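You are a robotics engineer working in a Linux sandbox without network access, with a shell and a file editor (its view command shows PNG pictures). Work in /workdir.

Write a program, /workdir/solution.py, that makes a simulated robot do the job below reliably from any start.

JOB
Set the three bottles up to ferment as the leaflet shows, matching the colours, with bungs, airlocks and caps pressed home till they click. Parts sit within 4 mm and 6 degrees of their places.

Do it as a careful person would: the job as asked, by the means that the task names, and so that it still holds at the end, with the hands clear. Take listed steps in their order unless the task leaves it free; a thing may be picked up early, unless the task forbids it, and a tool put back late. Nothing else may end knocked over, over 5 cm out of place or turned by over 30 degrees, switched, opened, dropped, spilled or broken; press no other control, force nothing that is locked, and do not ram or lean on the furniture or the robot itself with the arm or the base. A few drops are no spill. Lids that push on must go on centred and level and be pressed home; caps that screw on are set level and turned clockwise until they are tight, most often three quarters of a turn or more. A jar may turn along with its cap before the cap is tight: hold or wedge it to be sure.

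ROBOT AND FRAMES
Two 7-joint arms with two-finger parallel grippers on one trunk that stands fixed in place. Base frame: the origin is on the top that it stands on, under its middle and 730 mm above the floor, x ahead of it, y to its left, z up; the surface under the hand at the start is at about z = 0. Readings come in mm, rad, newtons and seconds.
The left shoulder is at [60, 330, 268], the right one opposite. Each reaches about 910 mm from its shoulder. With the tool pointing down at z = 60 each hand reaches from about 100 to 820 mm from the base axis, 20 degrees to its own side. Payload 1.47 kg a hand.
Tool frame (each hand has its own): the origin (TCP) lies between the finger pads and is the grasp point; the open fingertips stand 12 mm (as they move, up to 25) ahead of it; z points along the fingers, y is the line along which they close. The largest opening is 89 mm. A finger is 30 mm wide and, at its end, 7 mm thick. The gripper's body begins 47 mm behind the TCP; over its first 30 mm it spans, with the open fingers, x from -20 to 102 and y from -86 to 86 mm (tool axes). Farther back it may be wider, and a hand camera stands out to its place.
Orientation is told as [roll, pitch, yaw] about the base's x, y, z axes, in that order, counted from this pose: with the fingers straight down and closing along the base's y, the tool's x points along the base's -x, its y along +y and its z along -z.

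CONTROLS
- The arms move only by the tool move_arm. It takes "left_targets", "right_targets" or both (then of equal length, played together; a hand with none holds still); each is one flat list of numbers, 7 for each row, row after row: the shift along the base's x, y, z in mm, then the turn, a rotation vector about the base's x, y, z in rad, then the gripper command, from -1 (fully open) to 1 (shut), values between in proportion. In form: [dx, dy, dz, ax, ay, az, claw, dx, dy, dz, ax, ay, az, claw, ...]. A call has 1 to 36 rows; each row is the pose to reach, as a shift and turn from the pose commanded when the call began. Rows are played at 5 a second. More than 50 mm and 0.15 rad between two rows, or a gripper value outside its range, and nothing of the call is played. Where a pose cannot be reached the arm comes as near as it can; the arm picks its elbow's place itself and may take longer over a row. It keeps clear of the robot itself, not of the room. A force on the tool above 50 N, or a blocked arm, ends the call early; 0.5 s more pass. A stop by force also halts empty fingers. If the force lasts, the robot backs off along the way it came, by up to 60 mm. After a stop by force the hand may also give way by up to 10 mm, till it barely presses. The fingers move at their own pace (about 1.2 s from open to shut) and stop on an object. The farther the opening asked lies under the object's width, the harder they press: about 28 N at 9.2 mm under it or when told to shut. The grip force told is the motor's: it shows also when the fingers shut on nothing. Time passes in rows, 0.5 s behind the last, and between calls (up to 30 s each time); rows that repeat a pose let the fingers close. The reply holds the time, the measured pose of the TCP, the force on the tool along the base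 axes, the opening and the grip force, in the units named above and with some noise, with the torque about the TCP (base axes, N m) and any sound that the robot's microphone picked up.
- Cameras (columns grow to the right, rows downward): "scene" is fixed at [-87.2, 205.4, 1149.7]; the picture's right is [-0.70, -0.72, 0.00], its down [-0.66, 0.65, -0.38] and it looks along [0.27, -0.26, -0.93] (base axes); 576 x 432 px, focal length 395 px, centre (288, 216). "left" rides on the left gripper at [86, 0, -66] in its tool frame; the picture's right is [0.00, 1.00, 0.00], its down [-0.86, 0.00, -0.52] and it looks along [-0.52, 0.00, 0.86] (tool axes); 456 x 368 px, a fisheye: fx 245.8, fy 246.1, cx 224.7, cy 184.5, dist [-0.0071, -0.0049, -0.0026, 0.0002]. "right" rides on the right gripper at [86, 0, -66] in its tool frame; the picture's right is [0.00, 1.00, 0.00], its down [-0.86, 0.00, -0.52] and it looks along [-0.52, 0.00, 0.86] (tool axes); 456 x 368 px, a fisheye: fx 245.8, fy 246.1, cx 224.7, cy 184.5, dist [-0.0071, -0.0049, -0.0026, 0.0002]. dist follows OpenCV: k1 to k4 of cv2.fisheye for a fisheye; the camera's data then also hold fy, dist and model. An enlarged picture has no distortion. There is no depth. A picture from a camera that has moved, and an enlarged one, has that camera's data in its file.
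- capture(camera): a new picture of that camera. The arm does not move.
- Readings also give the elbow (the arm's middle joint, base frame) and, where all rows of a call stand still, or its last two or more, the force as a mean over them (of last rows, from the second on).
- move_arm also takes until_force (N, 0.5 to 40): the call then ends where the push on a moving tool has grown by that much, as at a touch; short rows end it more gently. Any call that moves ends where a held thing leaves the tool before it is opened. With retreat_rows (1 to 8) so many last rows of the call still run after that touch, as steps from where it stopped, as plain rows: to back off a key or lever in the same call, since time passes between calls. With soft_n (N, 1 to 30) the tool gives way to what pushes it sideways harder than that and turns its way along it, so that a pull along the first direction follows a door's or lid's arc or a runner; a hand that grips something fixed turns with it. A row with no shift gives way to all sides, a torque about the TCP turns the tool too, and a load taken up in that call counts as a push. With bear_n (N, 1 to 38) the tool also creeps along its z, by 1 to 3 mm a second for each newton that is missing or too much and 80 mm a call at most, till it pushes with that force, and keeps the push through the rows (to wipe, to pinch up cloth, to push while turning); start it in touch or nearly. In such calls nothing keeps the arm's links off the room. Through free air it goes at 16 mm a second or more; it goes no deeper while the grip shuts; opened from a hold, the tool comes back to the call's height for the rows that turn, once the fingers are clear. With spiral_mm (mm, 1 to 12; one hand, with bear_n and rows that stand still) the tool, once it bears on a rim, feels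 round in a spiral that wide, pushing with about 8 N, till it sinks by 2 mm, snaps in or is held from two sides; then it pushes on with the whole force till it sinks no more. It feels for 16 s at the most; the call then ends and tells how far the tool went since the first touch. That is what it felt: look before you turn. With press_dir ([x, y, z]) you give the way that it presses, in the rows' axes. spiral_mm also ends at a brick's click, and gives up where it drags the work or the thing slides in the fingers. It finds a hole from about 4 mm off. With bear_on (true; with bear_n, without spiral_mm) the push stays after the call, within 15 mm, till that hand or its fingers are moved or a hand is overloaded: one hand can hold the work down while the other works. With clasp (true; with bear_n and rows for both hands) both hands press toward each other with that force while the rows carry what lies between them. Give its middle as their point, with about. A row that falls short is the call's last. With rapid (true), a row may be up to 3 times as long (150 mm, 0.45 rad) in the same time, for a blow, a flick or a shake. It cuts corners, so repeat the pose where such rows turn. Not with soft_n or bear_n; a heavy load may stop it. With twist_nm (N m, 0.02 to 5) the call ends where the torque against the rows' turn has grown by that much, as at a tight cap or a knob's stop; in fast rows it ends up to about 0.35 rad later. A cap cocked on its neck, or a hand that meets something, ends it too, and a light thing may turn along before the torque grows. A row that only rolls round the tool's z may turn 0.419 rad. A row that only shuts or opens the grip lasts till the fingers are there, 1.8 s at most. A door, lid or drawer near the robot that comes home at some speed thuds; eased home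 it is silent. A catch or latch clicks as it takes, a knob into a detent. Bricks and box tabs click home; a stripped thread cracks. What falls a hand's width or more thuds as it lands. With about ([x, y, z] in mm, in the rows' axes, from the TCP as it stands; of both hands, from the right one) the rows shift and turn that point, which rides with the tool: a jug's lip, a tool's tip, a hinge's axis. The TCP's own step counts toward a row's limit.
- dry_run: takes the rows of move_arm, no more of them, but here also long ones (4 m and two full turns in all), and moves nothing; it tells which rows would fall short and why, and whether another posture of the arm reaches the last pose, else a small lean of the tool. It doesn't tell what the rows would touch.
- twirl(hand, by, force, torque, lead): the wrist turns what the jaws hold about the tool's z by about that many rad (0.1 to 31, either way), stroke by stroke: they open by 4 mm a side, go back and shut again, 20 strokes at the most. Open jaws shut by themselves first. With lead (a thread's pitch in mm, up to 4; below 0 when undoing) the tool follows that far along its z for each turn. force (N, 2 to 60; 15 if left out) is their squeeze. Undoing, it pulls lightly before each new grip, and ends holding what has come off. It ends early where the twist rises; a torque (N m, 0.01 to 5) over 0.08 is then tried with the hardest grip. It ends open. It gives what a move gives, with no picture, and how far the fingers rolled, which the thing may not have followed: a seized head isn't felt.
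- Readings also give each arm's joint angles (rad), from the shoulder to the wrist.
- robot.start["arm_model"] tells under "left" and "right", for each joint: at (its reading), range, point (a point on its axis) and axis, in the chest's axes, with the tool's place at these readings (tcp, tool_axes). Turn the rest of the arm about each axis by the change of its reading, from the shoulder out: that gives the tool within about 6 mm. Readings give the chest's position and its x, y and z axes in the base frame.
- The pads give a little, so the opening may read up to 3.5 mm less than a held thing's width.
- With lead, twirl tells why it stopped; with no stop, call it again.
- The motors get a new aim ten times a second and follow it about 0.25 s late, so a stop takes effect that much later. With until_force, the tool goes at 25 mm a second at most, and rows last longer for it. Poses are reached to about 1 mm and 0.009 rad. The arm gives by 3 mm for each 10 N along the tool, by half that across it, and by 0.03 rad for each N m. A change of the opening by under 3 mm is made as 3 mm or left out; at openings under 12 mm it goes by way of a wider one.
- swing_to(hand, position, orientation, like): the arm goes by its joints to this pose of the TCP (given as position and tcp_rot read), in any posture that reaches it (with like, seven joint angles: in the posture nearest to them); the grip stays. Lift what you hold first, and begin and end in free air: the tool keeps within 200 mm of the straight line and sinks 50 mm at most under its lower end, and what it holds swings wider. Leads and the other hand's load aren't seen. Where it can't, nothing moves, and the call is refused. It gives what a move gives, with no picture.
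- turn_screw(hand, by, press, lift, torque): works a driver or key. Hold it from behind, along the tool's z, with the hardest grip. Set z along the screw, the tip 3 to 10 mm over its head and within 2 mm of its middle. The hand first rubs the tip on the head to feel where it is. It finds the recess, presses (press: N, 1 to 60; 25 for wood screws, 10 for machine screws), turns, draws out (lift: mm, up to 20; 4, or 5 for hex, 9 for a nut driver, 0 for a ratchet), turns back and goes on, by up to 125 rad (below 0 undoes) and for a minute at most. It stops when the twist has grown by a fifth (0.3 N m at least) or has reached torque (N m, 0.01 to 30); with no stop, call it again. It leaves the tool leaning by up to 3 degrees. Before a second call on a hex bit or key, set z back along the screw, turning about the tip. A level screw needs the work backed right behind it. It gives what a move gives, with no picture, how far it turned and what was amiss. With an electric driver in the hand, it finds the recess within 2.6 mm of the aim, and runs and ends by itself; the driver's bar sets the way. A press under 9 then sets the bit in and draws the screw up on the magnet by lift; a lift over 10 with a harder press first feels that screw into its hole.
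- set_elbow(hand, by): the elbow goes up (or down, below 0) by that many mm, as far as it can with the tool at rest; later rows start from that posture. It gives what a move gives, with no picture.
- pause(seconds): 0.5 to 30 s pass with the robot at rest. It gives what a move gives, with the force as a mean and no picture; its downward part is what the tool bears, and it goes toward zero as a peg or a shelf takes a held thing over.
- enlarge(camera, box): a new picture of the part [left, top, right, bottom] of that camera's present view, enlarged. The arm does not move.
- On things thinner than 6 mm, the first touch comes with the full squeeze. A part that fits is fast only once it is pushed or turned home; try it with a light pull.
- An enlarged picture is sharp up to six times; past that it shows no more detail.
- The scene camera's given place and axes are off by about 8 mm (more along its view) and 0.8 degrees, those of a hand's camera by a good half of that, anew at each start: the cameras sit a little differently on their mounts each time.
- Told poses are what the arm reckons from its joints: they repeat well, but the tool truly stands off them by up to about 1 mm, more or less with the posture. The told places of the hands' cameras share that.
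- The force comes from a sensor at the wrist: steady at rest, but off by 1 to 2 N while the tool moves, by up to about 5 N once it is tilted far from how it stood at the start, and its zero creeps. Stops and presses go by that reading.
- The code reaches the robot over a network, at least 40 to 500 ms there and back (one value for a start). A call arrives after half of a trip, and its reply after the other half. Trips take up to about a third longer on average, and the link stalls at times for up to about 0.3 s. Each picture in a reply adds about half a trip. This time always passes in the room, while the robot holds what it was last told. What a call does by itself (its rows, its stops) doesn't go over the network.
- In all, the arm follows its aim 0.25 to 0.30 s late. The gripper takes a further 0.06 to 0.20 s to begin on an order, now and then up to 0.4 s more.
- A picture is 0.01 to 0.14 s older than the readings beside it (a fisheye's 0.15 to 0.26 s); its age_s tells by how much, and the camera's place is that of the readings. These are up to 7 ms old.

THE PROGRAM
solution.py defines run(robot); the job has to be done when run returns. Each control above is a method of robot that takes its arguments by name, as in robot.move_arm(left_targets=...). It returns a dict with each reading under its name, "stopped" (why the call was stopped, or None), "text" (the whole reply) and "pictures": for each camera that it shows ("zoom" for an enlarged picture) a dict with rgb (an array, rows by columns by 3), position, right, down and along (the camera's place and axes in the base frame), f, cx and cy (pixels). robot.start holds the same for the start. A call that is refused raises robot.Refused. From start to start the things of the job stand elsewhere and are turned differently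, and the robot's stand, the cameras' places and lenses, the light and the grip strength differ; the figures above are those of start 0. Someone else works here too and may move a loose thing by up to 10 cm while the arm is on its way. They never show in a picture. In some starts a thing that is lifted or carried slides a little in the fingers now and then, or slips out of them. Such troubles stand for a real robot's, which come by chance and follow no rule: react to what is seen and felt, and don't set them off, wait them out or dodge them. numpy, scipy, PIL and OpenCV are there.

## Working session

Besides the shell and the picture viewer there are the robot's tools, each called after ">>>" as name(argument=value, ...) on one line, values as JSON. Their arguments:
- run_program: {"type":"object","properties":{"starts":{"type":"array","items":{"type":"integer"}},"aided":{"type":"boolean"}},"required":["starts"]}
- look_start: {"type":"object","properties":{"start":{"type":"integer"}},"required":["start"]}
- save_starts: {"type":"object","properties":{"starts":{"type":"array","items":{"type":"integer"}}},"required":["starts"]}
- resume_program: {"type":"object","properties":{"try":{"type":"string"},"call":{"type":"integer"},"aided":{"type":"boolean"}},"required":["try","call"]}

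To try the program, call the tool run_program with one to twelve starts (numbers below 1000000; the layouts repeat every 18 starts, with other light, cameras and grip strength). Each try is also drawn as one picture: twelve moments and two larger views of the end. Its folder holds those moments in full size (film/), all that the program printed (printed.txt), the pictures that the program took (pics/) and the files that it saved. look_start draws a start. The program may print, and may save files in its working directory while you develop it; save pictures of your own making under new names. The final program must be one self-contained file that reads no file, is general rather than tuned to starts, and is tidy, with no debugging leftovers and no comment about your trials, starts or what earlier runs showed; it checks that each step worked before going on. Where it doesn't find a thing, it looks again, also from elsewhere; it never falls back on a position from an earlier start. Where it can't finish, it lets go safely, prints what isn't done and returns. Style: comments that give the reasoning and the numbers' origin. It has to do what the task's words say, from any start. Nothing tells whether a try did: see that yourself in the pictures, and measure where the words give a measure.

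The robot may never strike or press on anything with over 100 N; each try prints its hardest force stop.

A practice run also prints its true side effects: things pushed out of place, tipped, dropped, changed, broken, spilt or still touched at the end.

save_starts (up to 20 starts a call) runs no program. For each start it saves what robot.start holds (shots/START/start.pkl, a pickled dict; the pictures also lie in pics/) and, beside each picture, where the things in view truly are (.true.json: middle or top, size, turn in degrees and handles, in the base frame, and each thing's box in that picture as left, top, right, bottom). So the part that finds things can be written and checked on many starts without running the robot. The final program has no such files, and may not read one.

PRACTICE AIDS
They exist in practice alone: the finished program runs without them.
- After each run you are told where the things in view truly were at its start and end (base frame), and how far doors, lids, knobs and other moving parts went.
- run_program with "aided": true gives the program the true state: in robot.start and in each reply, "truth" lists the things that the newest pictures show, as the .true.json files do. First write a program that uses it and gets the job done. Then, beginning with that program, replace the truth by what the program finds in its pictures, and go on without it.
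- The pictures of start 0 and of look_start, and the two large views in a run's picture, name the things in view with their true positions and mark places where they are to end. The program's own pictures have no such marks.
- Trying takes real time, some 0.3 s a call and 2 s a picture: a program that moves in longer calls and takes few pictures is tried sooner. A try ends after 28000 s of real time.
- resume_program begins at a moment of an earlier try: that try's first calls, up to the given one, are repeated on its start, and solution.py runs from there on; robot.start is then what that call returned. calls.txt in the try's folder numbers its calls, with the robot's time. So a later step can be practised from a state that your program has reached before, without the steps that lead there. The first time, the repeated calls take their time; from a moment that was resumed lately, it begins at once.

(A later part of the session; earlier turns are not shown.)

>>> run_program(starts=[428,429,431,433,436])

```text
start 428: the program ran to its end; ended at 847 s after 580 calls; force stops 0; side effects: none; picture: runs/036_start428/film.png
truly, at the start (base frame, mm): plum wine bottle middle [411.0, 467.0, 75.0], turned 20.0 degrees; airlock float middle [139.0, -100.0, 24.0], turned -6.0 degrees; cider bottle middle [191.0, 319.0, 75.0], turned -64.0 degrees; airlock float middle [489.0, -6.0, 24.0], turned 48.0 degrees; gooseberry wine bottle middle [532.0, 167.0, 75.0], turned -36.0 degrees; airlock float middle [478.0, -52.0, 24.0], turned 17.0 degrees; thermometer middle [358.0, -424.0, 84.0], turned -87.0 degrees; purple bung middle [365.0, 323.0, 15.0], turned -113.0 degrees; airlock middle [293.0, -343.0, 16.0], turned 158.0 degrees; dust cap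 middle [450.0, -260.0, 8.0], turned -79.0 degrees; yellow bung middle [107.0, -55.0, 15.0], turned 177.0 degrees; airlock middle [254.0, -218.0, 16.0], turned -111.0 degrees; dust cap middle [187.0, -331.0, 8.0], turned 173.0 degrees; green bung middle [311.0, 222.0, 15.0], turned 83.0 degrees; airlock middle [308.0, -104.0, 19.0], turned -91.0 degrees; dust cap middle [475.0, -335.0, 8.0], turned 66.0 degrees
truly, at the end (base frame, mm): plum wine bottle middle [391.0, 105.0, 93.0], turned 19.0 degrees; airlock float middle [392.0, 104.0, 213.0], turned -5.0 degrees; cider bottle middle [390.0, 0.0, 93.0], turned 176.0 degrees; airlock float middle [390.0, -106.0, 213.0], turned 4.0 degrees; gooseberry wine bottle middle [390.0, -105.0, 93.0], turned -81.0 degrees; airlock float middle [391.0, 1.0, 213.0], turned -44.0 degrees; thermometer middle [389.0, -170.0, 90.0], turned -163.0 degrees; purple bung middle [391.0, 105.0, 169.0], turned -165.0 degrees; airlock middle [391.0, 105.0, 201.0], turned 170.0 degrees; dust cap middle [390.0, 0.0, 238.0], turned -34.0 degrees; yellow bung middle [390.0, 0.0, 169.0], turned -135.0 degrees; airlock middle [390.0, -105.0, 201.0], turned -12.0 degrees; dust cap middle [391.0, 105.0, 238.0], turned -159.0 degrees; green bung middle [390.0, -105.0, 169.0], turned 143.0 degrees; airlock middle [390.0, 0.0, 201.0], turned -33.0 degrees; dust cap middle [390.0, -105.0, 238.0], turned 126.0 degrees
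taking the plum bottle to the purple ring
taking the gooseberry bottle to the green ring
taking the cider bottle to the yellow ring
taking the green bung to the green ring
taking the purple bung to the purple ring
taking the yellow bung to the yellow ring
taking the airlock to the green ring
taking the airlock to the yellow ring
taking the airlock aside
taking the airlock to the purple ring
taking the float to the purple ring
taking the float to the green ring
taking the float to the yellow ring
taking the cap to the yellow ring
taking the cap to the green ring
taking the cap to the purple ring
taking the thermometer to the socket
done

start 429: the program ran to its end; ended at 954 s after 542 calls; force stops 0; side effects: none; picture: runs/036_start429/film.png
truly, at the start (base frame, mm): plum wine bottle middle [254.0, 399.0, 75.0], turned 58.0 degrees; airlock float middle [54.0, -77.0, 24.0], turned -68.0 degrees; cider bottle middle [191.0, 67.0, 75.0], turned 141.0 degrees; airlock float middle [252.0, -229.0, 24.0], turned 179.0 degrees; gooseberry wine bottle middle [484.0, 65.0, 75.0], turned -98.0 degrees; airlock float middle [162.0, -78.0, 24.0], turned -49.0 degrees; thermometer middle [327.0, -417.0, 84.0], turned -95.0 degrees; purple bung middle [426.0, -60.0, 15.0], turned 106.0 degrees; airlock middle [242.0, -160.0, 16.0], turned -133.0 degrees; dust cap middle [463.0, -267.0, 8.0], turned 155.0 degrees; yellow bung middle [393.0, 367.0, 15.0], turned 159.0 degrees; airlock middle [393.0, 32.0, 34.0], turned 143.0 degrees; dust cap middle [226.0, -77.0, 8.0], turned 177.0 degrees; green bung middle [552.0, 164.0, 15.0], turned -175.0 degrees; airlock middle [355.0, -457.0, 16.0], turned -126.0 degrees; dust cap middle [243.0, -324.0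, 8.0], turned 99.0 degrees
truly, at the end (base frame, mm): plum wine bottle middle [340.0, 155.0, 93.0], turned 15.0 degrees; airlock float middle [339.0, 154.0, 213.0], turned -67.0 degrees; cider bottle middle [340.0, 49.0, 93.0], turned 171.0 degrees; airlock float middle [341.0, 50.0, 213.0], turned 134.0 degrees; gooseberry wine bottle middle [340.0, -54.0, 93.0], turned -113.0 degrees; airlock float middle [341.0, -55.0, 213.0], turned -50.0 degrees; thermometer middle [340.0, -120.0, 90.0], turned -125.0 degrees; purple bung middle [340.0, 155.0, 169.0], turned 77.0 degrees; airlock middle [340.0, -54.0, 201.0], turned -10.0 degrees; dust cap middle [340.0, -54.0, 238.0], turned 96.0 degrees; yellow bung middle [340.0, 49.0, 169.0], turned 114.0 degrees; airlock middle [340.0, 49.0, 201.0], turned -171.0 degrees; dust cap middle [340.0, 155.0, 238.0], turned -149.0 degrees; green bung middle [340.0, -54.0, 169.0], turned 154.0 degrees; airlock middle [340.0, 155.0, 201.0], turned -165.0 degrees; dust cap middle [340.0, 49.0, 238.0], turned 99.0 degrees
taking the airlock aside
taking the gooseberry bottle to the green ring
taking the cider bottle to the yellow ring
taking the plum bottle to the purple ring
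taking the green bung to the green ring
taking the yellow bung to the yellow ring
taking the purple bung to the purple ring
taking the airlock to the yellow ring
taking the airlock to the purple ring
taking the airlock to the green ring
taking the float to the yellow ring
taking the float to the green ring
taking the float to the purple ring
taking the cap to the purple ring
taking the cap to the green ring
taking the cap to the yellow ring
taking the thermometer to the socket
done

start 431: the program ran to its end; ended at 1127 s after 620 calls; force stops 0; side effects: none; picture: runs/036_start431/film.png
truly, at the start (base frame, mm): plum wine bottle middle [340.0, 382.0, 75.0], turned -50.0 degrees; airlock float middle [456.0, 169.0, 24.0], turned 112.0 degrees; cider bottle middle [168.0, 214.0, 75.0], turned 30.0 degrees; airlock float middle [193.0, 30.0, 24.0], turned 176.0 degrees; gooseberry wine bottle middle [257.0, 530.0, 75.0], turned 123.0 degrees; airlock float middle [187.0, 120.0, 24.0], turned -105.0 degrees; thermometer middle [345.0, -321.0, 84.0], turned -93.0 degrees; purple bung middle [594.0, 143.0, 15.0], turned -150.0 degrees; airlock middle [264.0, 14.0, 16.0], turned -85.0 degrees; dust cap middle [181.0, -338.0, 8.0], turned 37.0 degrees; yellow bung middle [461.0, 381.0, 15.0], turned -51.0 degrees; airlock middle [524.0, 18.0, 16.0], turned 67.0 degrees; dust cap middle [233.0, -86.0, 8.0], turned -164.0 degrees; green bung middle [250.0, 107.0, 15.0], turned -78.0 degrees; airlock middle [203.0, -275.0, 16.0], turned 174.0 degrees; dust cap middle [469.0, -139.0, 8.0], turned -157.0 degrees
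truly, at the end (base frame, mm): plum wine bottle middle [391.0, 205.0, 93.0], turned -109.0 degrees; airlock float middle [393.0, 204.0, 213.0], turned -176.0 degrees; cider bottle middle [391.0, 100.0, 93.0], turned 90.0 degrees; airlock float middle [390.0, -5.0, 213.0], turned 174.0 degrees; gooseberry wine bottle middle [390.0, -5.0, 93.0], turned 7.0 degrees; airlock float middle [391.0, 98.0, 213.0], turned -102.0 degrees; thermometer middle [391.0, -70.0, 90.0], turned -168.0 degrees; purple bung middle [391.0, 205.0, 169.0], turned -120.0 degrees; airlock middle [390.0, -5.0, 201.0], turned -147.0 degrees; dust cap middle [391.0, 100.0, 238.0], turned 95.0 degrees; yellow bung middle [391.0, 100.0, 169.0], turned -52.0 degrees; airlock middle [391.0, 100.0, 201.0], turned 6.0 degrees; dust cap middle [391.0, 205.0, 238.0], turned -120.0 degrees; green bung middle [390.0, -5.0, 169.0], turned -154.0 degrees; airlock middle [391.0, 205.0, 201.0], turned 79.0 degrees; dust cap middle [390.0, -5.0, 238.0], turned -22.0 degrees
taking the plum bottle to the purple ring
taking the gooseberry bottle to the green ring
taking the cider bottle to the yellow ring
taking the yellow bung to the yellow ring
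taking the purple bung to the purple ring
taking the green bung to the green ring
taking the airlock aside
taking the airlock to the yellow ring
taking the airlock aside
taking the airlock to the purple ring
taking the airlock aside
taking the airlock to the green ring
taking the float to the green ring
taking the float to the yellow ring
taking the float to the purple ring
taking the cap to the purple ring
taking the cap to the green ring
taking the cap to the yellow ring
taking the thermometer to the socket
done

start 433: the program ran to its end; ended at 866 s after 540 calls; force stops 0; side effects: none; picture: runs/036_start433/film.png
truly, at the start (base frame, mm): plum wine bottle middle [359.0, 355.0, 75.0], turned 2.0 degrees; airlock float middle [142.0, 115.0, 24.0], turned -32.0 degrees; cider bottle middle [582.0, 206.0, 75.0], turned 68.0 degrees; airlock float middle [321.0, 97.0, 24.0], turned 76.0 degrees; gooseberry wine bottle middle [341.0, 526.0, 75.0], turned 56.0 degrees; airlock float middle [501.0, 160.0, 24.0], turned 153.0 degrees; thermometer middle [381.0, -341.0, 84.0], turned -94.0 degrees; purple bung middle [239.0, 404.0, 15.0], turned 14.0 degrees; airlock middle [436.0, -377.0, 16.0], turned -30.0 degrees; dust cap middle [482.0, -134.0, 8.0], turned -4.0 degrees; yellow bung middle [280.0, -85.0, 15.0], turned -29.0 degrees; airlock middle [454.0, -113.0, 16.0], turned 139.0 degrees; dust cap middle [224.0, -228.0, 8.0], turned -119.0 degrees; green bung middle [588.0, 396.0, 15.0], turned 164.0 degrees; airlock middle [187.0, -5.0, 16.0], turned -34.0 degrees; dust cap middle [208.0, -331.0, 8.0], turned -79.0 degrees
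truly, at the end (base frame, mm): plum wine bottle middle [390.0, 205.0, 93.0], turned -30.0 degrees; airlock float middle [391.0, -4.0, 213.0], turned -33.0 degrees; cider bottle middle [390.0, 100.0, 93.0], turned 53.0 degrees; airlock float middle [393.0, 101.0, 213.0], turned -133.0 degrees; gooseberry wine bottle middle [391.0, -5.0, 93.0], turned 57.0 degrees; airlock float middle [390.0, 205.0, 213.0], turned 121.0 degrees; thermometer middle [390.0, -71.0, 90.0], turned -169.0 degrees; purple bung middle [390.0, 205.0, 169.0], turned 29.0 degrees; airlock middle [390.0, 100.0, 201.0], turned 27.0 degrees; dust cap middle [390.0, 100.0, 238.0], turned 41.0 degrees; yellow bung middle [390.0, 100.0, 169.0], turned -15.0 degrees; airlock middle [391.0, -5.0, 201.0], turned 41.0 degrees; dust cap middle [391.0, -5.0, 238.0], turned 75.0 degrees; green bung middle [391.0, -5.0, 169.0], turned 148.0 degrees; airlock middle [390.0, 205.0, 201.0], turned 77.0 degrees; dust cap middle [390.0, 205.0, 238.0], turned -19.0 degrees
taking the gooseberry bottle to the green ring
taking the cider bottle to the yellow ring
taking the plum bottle to the purple ring
taking the yellow bung to the yellow ring
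taking the green bung to the green ring
taking the purple bung to the purple ring
taking the airlock to the purple ring
taking the airlock to the yellow ring
taking the airlock to the green ring
taking the float to the green ring
taking the float to the purple ring
taking the float to the yellow ring
taking the cap to the yellow ring
taking the cap to the green ring
taking the cap to the purple ring
taking the thermometer to the socket
done

start 436: the program ran to its end; ended at 1457 s after 907 calls; force stops 0; side effects: none; picture: runs/036_start436/film.png
truly, at the start (base frame, mm): plum wine bottle middle [190.0, 403.0, 75.0], turned 1.0 degrees; airlock float middle [49.0, 101.0, 24.0], turned -137.0 degrees; cider bottle middle [464.0, 193.0, 75.0], turned 132.0 degrees; airlock float middle [161.0, 124.0, 24.0], turned 58.0 degrees; gooseberry wine bottle middle [406.0, 87.0, 75.0], turned 43.0 degrees; airlock float middle [177.0, -316.0, 24.0], turned 162.0 degrees; thermometer middle [320.0, -430.0, 84.0], turned -86.0 degrees; purple bung middle [114.0, 209.0, 15.0], turned -46.0 degrees; airlock middle [394.0, -27.0, 16.0], turned -12.0 degrees; dust cap middle [77.0, -216.0, 8.0], turned 125.0 degrees; yellow bung middle [107.0, 35.0, 15.0], turned 23.0 degrees; airlock middle [149.0, -236.0, 16.0], turned -38.0 degrees; dust cap middle [222.0, -456.0, 8.0], turned -68.0 degrees; green bung middle [183.0, 38.0, 15.0], turned -97.0 degrees; airlock middle [427.0, -397.0, 16.0], turned -176.0 degrees; dust cap middle [395.0, -295.0, 8.0], turned -169.0 degrees
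truly, at the end (base frame, mm): plum wine bottle middle [291.0, 105.0, 93.0], turned -15.0 degrees; airlock float middle [49.0, 101.0, 24.0], turned -137.0 degrees; cider bottle middle [290.0, 0.0, 93.0], turned 132.0 degrees; airlock float middle [161.0, 124.0, 24.0], turned 58.0 degrees; gooseberry wine bottle middle [290.0, -105.0, 93.0], turned 43.0 degrees; airlock float middle [177.0, -316.0, 24.0], turned 162.0 degrees; thermometer middle [320.0, -430.0, 84.0], turned -86.0 degrees; purple bung middle [291.0, 105.0, 169.0], turned 5.0 degrees; airlock middle [291.0, 105.0, 201.0], turned 80.0 degrees; dust cap middle [77.0, -216.0, 8.0], turned 125.0 degrees; yellow bung middle [290.0, 0.0, 169.0], turned 38.0 degrees; airlock middle [290.0, -105.0, 201.0], turned 168.0 degrees; dust cap middle [222.0, -456.0, 8.0], turned -68.0 degrees; green bung middle [290.0, -105.0, 169.0], turned -158.0 degrees; airlock middle [427.0, -397.0, 16.0], turned -176.0 degrees; dust cap middle [395.0, -295.0, 8.0], turned -169.0 degrees
taking the gooseberry bottle to the green ring
taking the cider bottle to the yellow ring
taking the plum bottle to the purple ring
taking the green bung to the green ring
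taking the yellow bung to the yellow ring
taking the purple bung to the purple ring
the purple bung is not where it was
taking the purple bung to the purple ring
taking the airlock to the purple ring
taking the airlock to the green ring
taking the airlock aside
no way was found to fetch the airlock
taking the airlock aside
no way was found to fetch the airlock
taking the airlock aside
the airlock lies otherwise than it seemed
no way was found to fetch the airlock
taking the airlock aside
the airlock lies otherwise than it seemed
no way was found to fetch the airlock
taking the airlock aside
the airlock is not where it was
taking the airlock aside
the airlock is not where it was
taking the airlock aside
the airlock lies otherwise than it seemed
no way was found to fetch the airlock
taking the airlock aside
the airlock lies otherwise than it seemed
no way was found to fetch the airlock
taking the airlock aside
the airlock is not where it was
taking the airlock aside
the airlock lies otherwise than it seemed
no way was found to fetch the airlock
not done: taking the airlock to the yellow ring; taking the float to the purple ring; taking the float to the yellow ring; taking the float to the green ring; taking the cap to the purple ring; taking the cap to the yellow ring; taking the cap to the green ring; taking the thermometer to the socket
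```

```bash
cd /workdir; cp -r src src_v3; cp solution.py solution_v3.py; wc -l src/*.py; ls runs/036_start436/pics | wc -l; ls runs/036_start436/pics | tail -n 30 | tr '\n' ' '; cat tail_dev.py
```

```text
    99 src/a_base.py
   199 src/b_things.py
   263 src/c_view.py
   293 src/d_arm.py
   226 src/e_world.py
   326 src/f_find.py
   385 src/g_plan.py
   228 src/h_look.py
   369 src/i_job.py
  2388 total
510
915_left.json 915_left.png 918_left.json 918_left.png 921_left.json 921_left.png 924_left.json 924_left.png 927_left.json 927_left.png 931_left.json 931_left.png 934_left.json 934_left.png 939_right.json 939_right.png 942_right.json 942_right.png 945_right.json 945_right.png 948_right.json 948_right.png 951_right.json 951_right.png 954_right.json 954_right.png 960_right.json 960_right.png 962_zoom.json 962_zoom.png import pickle, time, sys, traceback, os
np.set_printoptions(suppress=True, precision=1, linewidth=200)
_run = run
RESUMES = [('028_start338', 209, True), ('028_start332', 187, True)]
def run(robot):
    global fit
    log = open('log.txt', 'w', buffering=1); os.makedirs('ov', exist_ok=True)
    T = dict(n=0, truth=[], t0=time.time(), k=0)
    def L(*a): print(f"[{T['n']}]", *a, file=log)
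    call = Link.call
    def c(self, control, **a):
        T['n'] += 1
        try: r = call(self, control, **a)
        except Mishap as e: T['n'] -= 1; L('REFUSED', control, e); raise
        if r.get('truth'): T['truth'] = r['truth']
        if control in ('move_arm', 'swing_to'):
            h = a.get('hand') or ('left' if 'left_targets' in a else 'right')
            what = f"swing to {np.array(a['position'])}" if control == 'swing_to' else f"move {np.array(a[h+'_targets'][-7:-4])} rot {np.degrees(np.linalg.norm(a[h+'_targets'][-4:-1])):.1f} uf={a.get('until_force')}"
            L(h[0].upper(), what, f"t={r['t']} at {np.array(r[h+'_position'])} w={r[h+'_width']} g={r[h+'_grasp_force']} F={r[h+'_wrist_force']}", 'STOP ' + str(r['stopped'])[:110] if r['stopped'] else '', 'HEARD ' + str(r['heard']) if r.get('heard') else '')
        return r
    Link.call = c
    vi = View.__init__
    def v(self, picture, arm, b=None): vi(self, picture, arm, b); self.picture = picture
    View.__init__ = v
    _fit = fit
    def f(part, views, *a, **k):
        out, sup = _fit(part, views, *a, **k)
        who = sys._getframe(1).f_code.co_name
        if who == 'measure': who = sys._getframe(2).f_code.co_name
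        if who == 'confirm': who = sys._getframe(3).f_code.co_name
        if who == 'rated': who = sys._getframe(4).f_code.co_name if len(views) == 1 and k.get('_') is None and sys._getframe(3).f_locals.get('others') is None else ''
        if who in ('fetch', 'measure_load', 'measure_seat', 'review', 'tell_ends') or who.startswith('check'):
            tr = ''
            if T['truth']:
                x = min(T['truth'], key=lambda x: np.linalg.norm(out.middle - x['centre'])); tr = f"| vs {x['name']} {out.middle - x['centre']} tilt {x['tilt']}"
            L('  FIT', who, part.kind.name, f"sup {sup:.2f} d={out.middle - part.middle} dang={np.degrees(angle_between(out.axis, part.axis)):.1f} o={out.origin} tilt={np.degrees(angle_between(out.axis, UP)):.1f}", tr)
            if who != 'review' or sup < 0.55:
                w = views[-1]; T['k'] += 1; im = w.rgb[..., ::-1].copy()
                A = axes_round(out.axis); P, _ = out.kind.shape.outline((w.eye - out.origin) @ A, 1.5); P = out.origin + P @ A.T; U = w.project(P)
                for u, s in zip(U, w.shows(P, U)): cv2.circle(im, (int(u[0] + .5), int(u[1] + .5)), 0, (255, 255, 0) if s else (0, 0, 255), -1)
                name = f"ov/{T['n']:03d}_{who[-6:]}_{part.kind.family}"
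                if os.path.exists(name + '.jpg'): name += '_b'
                cv2.imwrite(name + '.jpg', im)
                pickle.dump(dict(views=[(x.picture, x.depth, x.arm.mount, x.arm.grey) for x in views], part=(part.kind.name, part.origin, part.axis), out=(out.origin, out.axis), a=a, k=k, truth=T['truth']), open(name + '.pkl', 'wb'))
        return out, sup
    fit = f
    def wrap_method(cls, name, show):
        m = getattr(cls, name)
        def g(self, *a, **k):
            t = time.time()
            try: r = m(self, *a, **k)
            except Mishap as e: L('MISHAP in', name, e); raise
            L('==', name, f'{time.time() - t:.0f}s', show(self, a, r)); return r
        setattr(cls, name, g)
    def say(s, a, r):
        m, i = r; t = [np.degrees(heading_and_tilt(st.pose_at(p)[1])).round() for p, st in ((m.part, m.pick), (m.target, m.place))]
        return f"{m.arm.name} {m.part.kind.name} {m.part.middle} -> {i} {m.target.middle} cost {m.cost:.1f} head/tilt {t} contact {m.pick.hold.contact} hc {m.pick.hold.cost}"
    wrap_method(Scene, 'next_move', say)
    wrap_method(Job, 'survey', lambda s, a, r: ' '.join(f"{p.kind.name}{p.middle}/{np.degrees(angle_between(p.axis, UP)):.0f}" for p in s.scene.loose) + f" mounts {[x.mount * [1, 1, 1, 57.3, 57.3, 57.3] for x in s.arms]}")
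    for n in ('fetch', 'insert', 'press', 'put_aside', 'set_down', 'check_placed', 'recover'): wrap_method(Job, n, lambda s, a, r: r)
    global looks_hollow
    _lh = looks_hollow
    def looks_hollow(part, view):
        r = _lh(part, view); L('  HOLLOW', part.kind.name, part.middle, part.axis, r); return r
    ww = Journey.winding_way
    def w2(s, *a):
        t = time.time(); r = ww(s, *a); L('WINDING', f'{time.time() - t:.0f}s', None if r is None else len(r)); return r
    Journey.winding_way = w2
    sw = Job.sweep
    def sweep(s, arm, shift=0):
        views = sw(s, arm, shift)
        if s.scene: pickle.dump(dict(views=[(x.picture, x.robot_balls) for x in views], mount=arm.mount, grey=arm.grey, truth=T['truth']), open(f"st/sweep{T['n']:03d}.pkl", 'wb'))
        return views
    Job.sweep = sweep
    step = Job.step
    def dump(p): return (p.kind.name, p.origin, p.axis, p.vetted, p.detours, p.pressed)
    KINDS = {k.name: k for k in BOTTLES + BUNGS + RINGS + [AIRLOCK, FLOAT, CAP, THERMOMETER, SOCKET]}
    def undump(t): return Part(KINDS[t[0]], *t[1:])
    def saving_step(s):
        b = s.scene.bench; os.makedirs('st', exist_ok=True)
        pickle.dump(dict(start={k: v for k, v in s.link.robot.start.items()} if T['n'] < 0 else None, loose=[dump(p) for p in s.scene.loose], stacks=[[dump(p) for p in st] for st in s.scene.stacks], rings=[dump(p) for p in b.rings], socket=dump(b.socket),
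                         boxes=[(x.centre, x.half, x.axes) for x in [b.rack] + b.leaflet], pegs=b.pegs,
                         arms=[dict(position=a.position, axes=a.axes, asked_opening=a.asked_opening, mount=a.mount, grey=a.grey, way_out=a.way_out) for a in s.arms], readings={k: v for k, v in s.link.readings.items() if k not in ('pictures', 'truth')}), open(f"st/{T['n']:03d}.pkl", 'wb'))
        return step(s)
    Job.step = saving_step
    RESUME = next((r for r in RESUMES if robot.start['t'] > 1 and abs(pickle.load(open(f'/workdir/runs/{r[0]}/st/{r[1]:03d}.pkl', 'rb'))['readings']['t'] - robot.start['t']) < 3), None)
    if RESUME:
        D = pickle.load(open(f'/workdir/runs/{RESUME[0]}/st/{RESUME[1]:03d}.pkl', 'rb')); S = pickle.load(open(f'/workdir/runs/{RESUME[0]}/st/start.pkl', 'rb')); T['n'] = RESUME[1]
        class Rb:
            start = S
            def __getattr__(self, k): return getattr(robot0, k)
        robot0, robot = robot, Rb()
        def resumed(s, shift):
            Job.survey = survey; s.link.readings.update(D['readings'])
            for a, d in zip(s.arms, D['arms']): a.__dict__.update(d)
            b = Bench([undump(t) for t in D['rings']], [a.chain.foot for a in s.arms]); b.socket = undump(D['socket']); b.pegs = D['pegs']; b.rack, *b.leaflet = [Box(*x) for x in D['boxes']]
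            s.scene = Scene(s.arms, b); s.scene.loose = [undump(t) for t in D['loose']]; s.scene.stacks = [[undump(t) for t in st] for st in D['stacks']]
            if RESUME[2]: s.survey(0)
        survey = Job.survey; Job.survey = resumed
    else: S = dict(robot.start)
    os.makedirs('st', exist_ok=True); pickle.dump(S, open('st/start.pkl', 'wb'))
    try: _run(robot)
    except Exception: traceback.print_exc(file=log); raise
    finally: import resource; L('END real', round(time.time() - T['t0']), 'MB', resource.getrusage(0).ru_maxrss // 1024)
```

View /workdir/runs/036_start436/film.png

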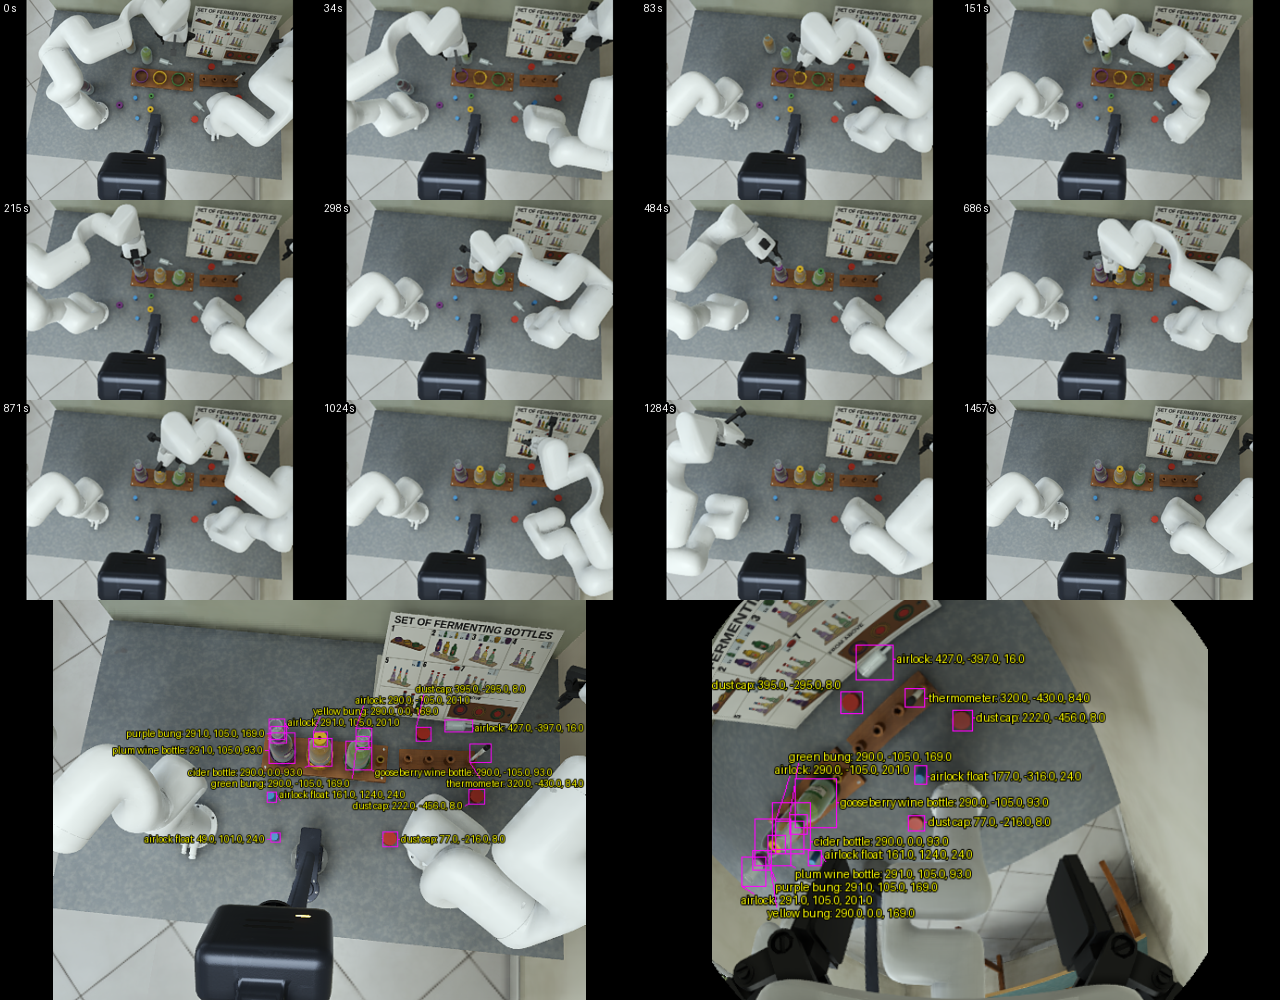

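```bash
cd /workdir && cat src/i_job.py
```

```text
# ---------------------------------------------------------------------------- the job

SQUEEZE = 9.5  # an opening this far under a part's width gives the full grip
# Where to try once a part has come down on the rim, in tolerances of the seat: along the
# camera's line of sight first, where a picture tells least, then across it.
OFFSETS = [(0, 0), (0, 0), (-1, 0), (1, 0), (0, 1), (0, -1), (-2, 0), (2, 0), (-3, 0), (3, 0)]
PATIENCE = 10  # mishaps in a row, with no part put in its place between them
MOST_STEPS = 150  # the job itself has 16 moves and 9 presses
PLACES = [f"to the {ring.name}" for ring in RINGS] + ["to the socket"]


class Job(Surveyor):
    def __init__(self, robot):
        super().__init__(robot)
        self.current = None  # the move that is under way
        self.doubted = None  # the stack at which a step has begun and not ended well

    def approach(self, arm, stance):
        self.take_turn(arm, stance.posture)
        arm.way_out = arm.position[2]

    def rise(self, arm):
        """Leave a place straight upward."""
        height, arm.way_out = arm.way_out, None
        if height is not None:
            arm.move(arm.position + UP * max(height - arm.position[2], 0), step=25, hold=2)

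    def holds(self, move):
        """Whether the pads are on something as wide as the part; they give by up to 3.5."""
        arm = move.arm
        return -5 < arm.opening - move.pick.hold.width < 3 and arm.reading("grasp_force") > 8

    def check_grip(self, move):
        if not self.holds(move):
            raise Mishap(f"the {move.part.kind.name} is not in the fingers")

    def fetch(self, move):
        """Look at a part from above and from near, grip it, and lift it.

        Tells whether it could: seen from near, the part may be the other way round, or
        leave the fingers no room.
        """
        arm, part, stance, hold = move.arm, move.part, move.pick, move.pick.hold
        bench = self.scene.bench
        arm.set_opening(hold.width + 2 * GAP)
        self.approach(arm, stance)
        views = [self.review(arm)]
        position, axes = stance.pose_at(part)
        hover = UP * min(part.heights[1] + 38 - position[2], stance.rise)
        arm.move(position + hover, axes, hold=2)
        views.append(self.enlarge(arm, corners_round([part, flipped(part)], 10)))
        views = [self.screened(view, part) for view in views]
        # In a single picture, an airlock turned round may hide its stem and fit just as well.
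        seen, _ = recognise([part], views[1:], bench, lead=0.1)
        if not confirm(seen, views[1:], bench, (4, 2, 1)):  # it has been moved since
            self.miss(part)
        if seen.kind in HOLLOW and looks_hollow(seen, views[1]):
            seen = flipped(seen)
        if seen.axis @ part.axis < 0.9 or length(seen.middle - part.middle) > 7:
            print(f"the {part.kind.name} lies otherwise than it seemed")
            self.rise(arm)
            part.take_pose(seen)
            self.tell_ends(part)
            return False
        part.take_pose(measure(seen, views, bench)[0])
        position, axes = stance.pose_at(part)
        if hand_room(position[None], axes[None], hold.width, self.obstacles(arm, part)).min() < -1:
            self.rise(arm)
            return False
        if length((position - arm.position)[:2]) > 1.5:
            arm.move(position + hover, axes)
        if arm.move(position, axes, until_force=6):
            if arm.position[2] > position[2] + 2.5:
                raise Mishap(f"the fingers met something beside the {part.kind.name}")
            arm.move(arm.position + UP * 2)
        arm.set_opening(max(hold.width - SQUEEZE, 0))
        self.check_grip(move)
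        off = part.into(*arm.measured()).at(hold.contact) - hold.part.at(hold.contact)
        arm.load = hold.part.moved(off * [1, 0, 1])  # the pads have centred it between them
        self.scene.loose.remove(part)
        self.rise(arm)
        self.check_grip(move)
        self.measure_load(arm, self.enlarge(arm, corners_round([arm.carried()], 10)))
        return True

    def measure_load(self, arm, view):
        """See how the load sits: it can slide and turn between the pads, but not across them.

        The camera tells its distance poorly, so it counts as having slid only if that fits
        clearly better. Against the room, a clear part is not lighter than its background,
        and it shows inner edges, which a wrong pose can fit better by a fifth.
        """
        view.screen([])
        position, axes = arm.measured()
        load = arm.carried()
        cue, lead = ("glass", 0.22) if load.kind is AIRLOCK else (None, 0.12)
        found, support = fit(load, [view], 0.7, (0.005, 0.01, 0.005), (1.5, 0.8), cue, axes)
        if support < 0.45 and fit(load, [view], 0.7, 0, (1.5, 0.8), "glass", axes)[1] > 0.6:
            return  # its edges are in place; it is only seen against a thing of its own colour
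        # The long flanks of glass fit wherever it has slid along them: try it lower down, too.
        drops = (0, 5, 10) if load.kind.rim == "glass" else (0,)
        slid, better = max((fit(load.moved(-UP * drop), [view], (3, 0.7, 3), (0.01, 0.08, 0.01),
                                (6, 3, 1.5, 0.8), cue, axes) for drop in drops),
                           key=lambda result: result[1])
        if support < 0.35 and better < 0.45:  # stray edges alone give 0.2 to 0.3
            raise Mishap(f"the {load.kind.name} has shifted in the fingers")
        if better > support + lead:
            arm.load = slid.into(position, axes)
        elif support > 0.45:
            arm.load = found.into(position, axes)

    def bring(self, arm, target, share=1.0, **manner):
        """Move so that the load takes the target's pose, by what the joints measure now."""
        position, axes = arm.measured()
        load = arm.carried()
        twist = np.cross(load.axis, target.axis)
        twist = turn(twist * (length(twist) > 0.012))  # less than that is the joints' play
        shift = target.origin - position - twist @ (load.origin - position)
        return arm.move(arm.position + share * shift, twist @ arm.axes, **manner)

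    def measure_seat(self, move, i, views):
        """Take a picture of the load together with its seat, so that the camera's errors cancel."""
        arm, seat = move.arm, self.scene.seat_of(i)
        self.check_grip(move)
        load, rim = arm.carried(), np.append(seat.origin[:2], SEATS[move.part.kind.family].entry)
        reach = min(seat.kind.shape.radius, 38 if seat.kind in RINGS else 20) + 8
        around = level(np.arange(8) * np.pi / 4) * reach
        view = self.enlarge(arm, np.vstack([rim + around, rim + around - UP * 15,
                                            corners_round([load], 5)]))
        self.measure_load(arm, view)
        views.append(self.screened(view, seat))
        found, support = fit(seat, views[-2:], (2, 2, 0.7), 0, (4, 2, 1))
        if support > 0.3:
            seat.origin = np.append(found.origin[:2], seat.origin[2])
        return support

    def insert(self, move, i):
        """Lower the load into its seat. If it stops on the rim, lift it and try a little aside."""
        arm, kind, views = move.arm, move.part.kind, []
        seat = SEATS[kind.family]
        way = seat.entry - seat.release
        self.approach(arm, move.place)
        if self.measure_seat(move, i, views) < 0.3:
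            raise Mishap(f"the {self.scene.seat_of(i).kind.name} is not where it was")
        for offset in OFFSETS:
            self.bring(arm, self.scene.target(kind, i, seat.entry + 12), step=20, hold=2)
            self.measure_seat(move, i, views)
            aside = turn(UP * heading_and_tilt(arm.axes)[0])[:, :2] @ offset * seat.tolerance
            target = self.scene.target(kind, i, seat.entry + 4).moved(aside)
            for share in (1, 0.6, 0.6, 0.6):  # the arm overshoots by 0.5 where it turns back
                self.bring(arm, target, share, hold=1)
                if length((arm.carried().origin - target.origin)[:2]) < 0.3 * seat.tolerance:
                    break
            self.check_grip(move)
            self.link.sounds.clear()
            bottom = seat.release - (0 if kind is FLOAT else 4)
            for force in (5, 12):  # a touch first; more only for a part that is in and rubs
                arm.move(arm.position - UP * (arm.carried().origin[2] - bottom), step=3,
                         until_force=force)
                depth = seat.entry - arm.carried().origin[2]
                if depth > way - 3.2:
                    return
                if depth < 4:
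                    break
            self.check_grip(move)
            if kind in (*SLENDER, *BOTTLES) and depth > 0.45 * way:
                return  # it is in, but hangs lower or askew in the fingers; let go, it settles
        raise Mishap(f"the {kind.name} does not go into its place")

    def let_go(self, move):
        move.arm.load = None
        move.arm.set_opening(move.pick.hold.width + 2 * GAP)
        self.rise(move.arm)

    def check_placed(self, arm, part, i):
        """See that the top part of a stack sits in its place, within the job's 4 mm.

        Where one picture leaves a doubt, more are taken from other sides.
        """
        views = []
        for heading in (None, -70, 70, 0):
            if heading is not None:
                self.hover(arm, part.origin, 340, heading)
            views.append(self.enlarge(arm, corners_round([part], 12)))
            views[-1].screen([])
            twist, limit = (0.1, 4) if len(views) > 2 else (0, 2.5)
            found, support = fit(part, views, (2, 2, 3), twist, (8, 4, 1.5))
            if support > 0.3 and length(found.middle - part.middle) < limit:
                return
        self.scene.stacks[i].remove(part)
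        if support < 0.5:
            raise Mishap(f"the {part.kind.name} is not in its place")
        print(f"the {part.kind.name} sits askew, and is taken up anew")
        self.scene.loose.append(Part(part.kind, found.origin, found.axis))

    def set_down(self, move, target):
        """Lower the load till it rests, and let it go."""
        arm = move.arm
        for height, step in ((35, 20), (-4, 4)):
            if self.bring(arm, target.moved(UP * height), step=step, until_force=4):
                break
        rest = arm.carried()
        self.let_go(move)
        self.scene.loose.append(replace(rest, detours=move.part.detours + 1, vetted=True))

    def put_aside(self, move):
        arm = move.arm
        self.approach(arm, move.place)
        self.check_grip(move)
        self.review(arm)
        self.measure_load(arm, self.enlarge(arm, corners_round([arm.carried()], 10)))
        self.set_down(move, move.target)

    def press(self, part, i):
        """Press a push fit home with the fingertips: a grip would slide at 24 N."""
        opening = 14  # the tips then span the hole of a bung and the mouth of an airlock
        top = part.kind.shape.length
        hold = Hold(Part(part.kind, UP * (fingertip(opening) + top), -UP), top, 0, opening, 0)
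        others = [other for other in self.scene.parts() if other is not part]
        options = []
        for arm in self.arms:
            obstacles = self.scene.obstacles(arm, others)
            idle = np.abs(arm.posture - arm.parked).max() < 0.1
            options += [(stance.cost + 2 * idle, arm, stance) for stance in
                        stances(arm, part, [hold], obstacles, part.heights[1] + 45).values()]
        if not options:
            raise Mishap(f"no hand can press the {part.kind.name}")
        _, arm, stance = min(options, key=lambda option: option[0])
        arm.set_opening(opening)
        self.approach(arm, stance)
        position, axes = stance.pose_at(part)
        # They click at 5 to 35 N. The arm gives 1 mm for 1.7 N, so 34 mm is way enough; the
        # stop comes 0.3 s late, so the harder pushes go slower.
        felt = False
        for force, step in ((22, 2), (33, 1.3), (40, 1.2)):
            arm.move(position + UP * 4, axes, step=25)
            self.link.sounds.clear()
            felt |= arm.move(position - UP * 34, step=step, until_force=force)
            part.pressed = self.link.clicked()
            if part.pressed or not felt:
                break
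        part.presses += 1
        self.rise(arm)
        if part.pressed:
            part.origin[2] = SEATS[part.kind.family].home
        elif felt:
            print(f"the {part.kind.name} did not click")
            self.check_placed(arm, part, i)
        else:
            self.scene.stacks[i].remove(part)
            raise Mishap(f"the {part.kind.name} is not in its place")

    def recheck(self, i):
        """Look whether the top part of a stack is still there."""
        for part in self.scene.stacks[i][-1:]:
            arm = min(self.arms, key=lambda arm: length(arm.chain.foot - part.origin))
            self.travel(self.other(arm), self.other(arm).parked)
            self.hover(arm, part.origin, 340, 0)
            self.check_placed(arm, part, i)

    def put_on_stack(self, move, i):
        kind, seat = move.part.kind, SEATS[move.part.kind.family]
        self.link.sounds.clear()
        try:
            self.insert(move, i)
        except Mishap:
            if self.holds(move) or move.arm.way_out is None:
                raise
            print(f"the {kind.name} slipped out of the fingers")  # perhaps into its place
        part = self.scene.target(kind, i, seat.release if seat.clicks else seat.home)
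        part.pressed = self.link.clicked()
        self.scene.stacks[i].append(part)
        self.let_go(move)
        self.check_placed(move.arm, part, i)

    def step(self):
        """Press one part, or make one move. Tells whether there was anything left to do."""
        self.current = None
        if self.doubted is not None:
            self.recheck(self.doubted)
            self.doubted = None
        for i, stack in enumerate(self.scene.stacks):
            if stack and stack[-1] in self.scene.unpressed() and stack[-1].presses < 3:
                self.doubted = i
                self.press(stack[-1], i)
                self.doubted = None
                return True
        if not self.scene.undone():
            return False
        move, i = self.scene.next_move()
        print(f"taking the {move.part.kind.name} " + ("aside" if i is None else PLACES[i]))
        self.current = move
        if not self.fetch(move):
            self.scene.failed.append((move, 3))
        elif i is None:
            self.put_aside(move)
        else:
            self.doubted = i
            self.put_on_stack(move, i)
            self.doubted = None
        return True

    def recover(self):
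        """Get the hands free and out from between the things."""
        for arm in self.arms:
            holds = arm.load is not None and self.holds(self.current)
            if not holds:
                arm.load = None
                if arm.reading("grasp_force") > 8:
                    arm.set_opening(min(arm.opening + 2 * GAP, FULL_OPENING))
            self.rise(arm)
            if holds:
                self.approach(arm, self.current.pick)
                self.set_down(self.current, self.current.part)
            arm.set_opening(FULL_OPENING)

    def left_to_do(self):
        if self.scene is None:
            return ["everything, as the top could not be surveyed"]
        unplaced = sum(self.scene.undone(), [])
        return ([f"pressing the {part.kind.name} till it clicks" for part in self.scene.unpressed()]
                + [f"taking the {kind.name} {PLACES[i]}" for kind, i in unplaced])

    def work(self):
        """Go on step by step; after a mishap, look at the top again, each time from elsewhere."""
        upset, stale, mishaps, least = False, True, 0, np.inf
        for _ in range(MOST_STEPS):
            try:
                if upset:
                    self.recover()
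                    upset = False
                if stale:
                    self.survey((mishaps + 1) % 3 - 1)
                    stale = False
                elif not self.step():
                    return
            except Mishap as mishap:
                print(mishap)
                blocked = isinstance(mishap, Blocked)
                if self.current and not (upset or stale):  # a slip says little against a move
                    self.scene.failed.append((self.current, 9 if blocked else 3))
                upset, mishaps = True, mishaps + 1
                stale |= not blocked or mishaps % 3 == 0
            if self.scene and len(sum(self.scene.undone(), [])) < least:
                mishaps, least = 0, len(sum(self.scene.undone(), []))
            if mishaps >= PATIENCE:
                return

    def finish(self):
        """Put down whatever is held, and take the hands away."""
        with suppress(Mishap):
            self.recover()
        for arm in self.arms:
            with suppress(Mishap):
                if arm.load:  # it could not be put back: lower it till it rests on something
                    arm.way_out = arm.position[2]
                    arm.move(arm.position - UP * (arm.carried().heights[0] + 5), until_force=4)
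                    self.let_go(self.current)
                self.travel(arm, arm.parked)


def run(robot):
    job = Job(robot)
    try:
        job.work()
    finally:
        job.finish()
        left = job.left_to_do()
        print("not done: " + "; ".join(left) if left else "done")
```

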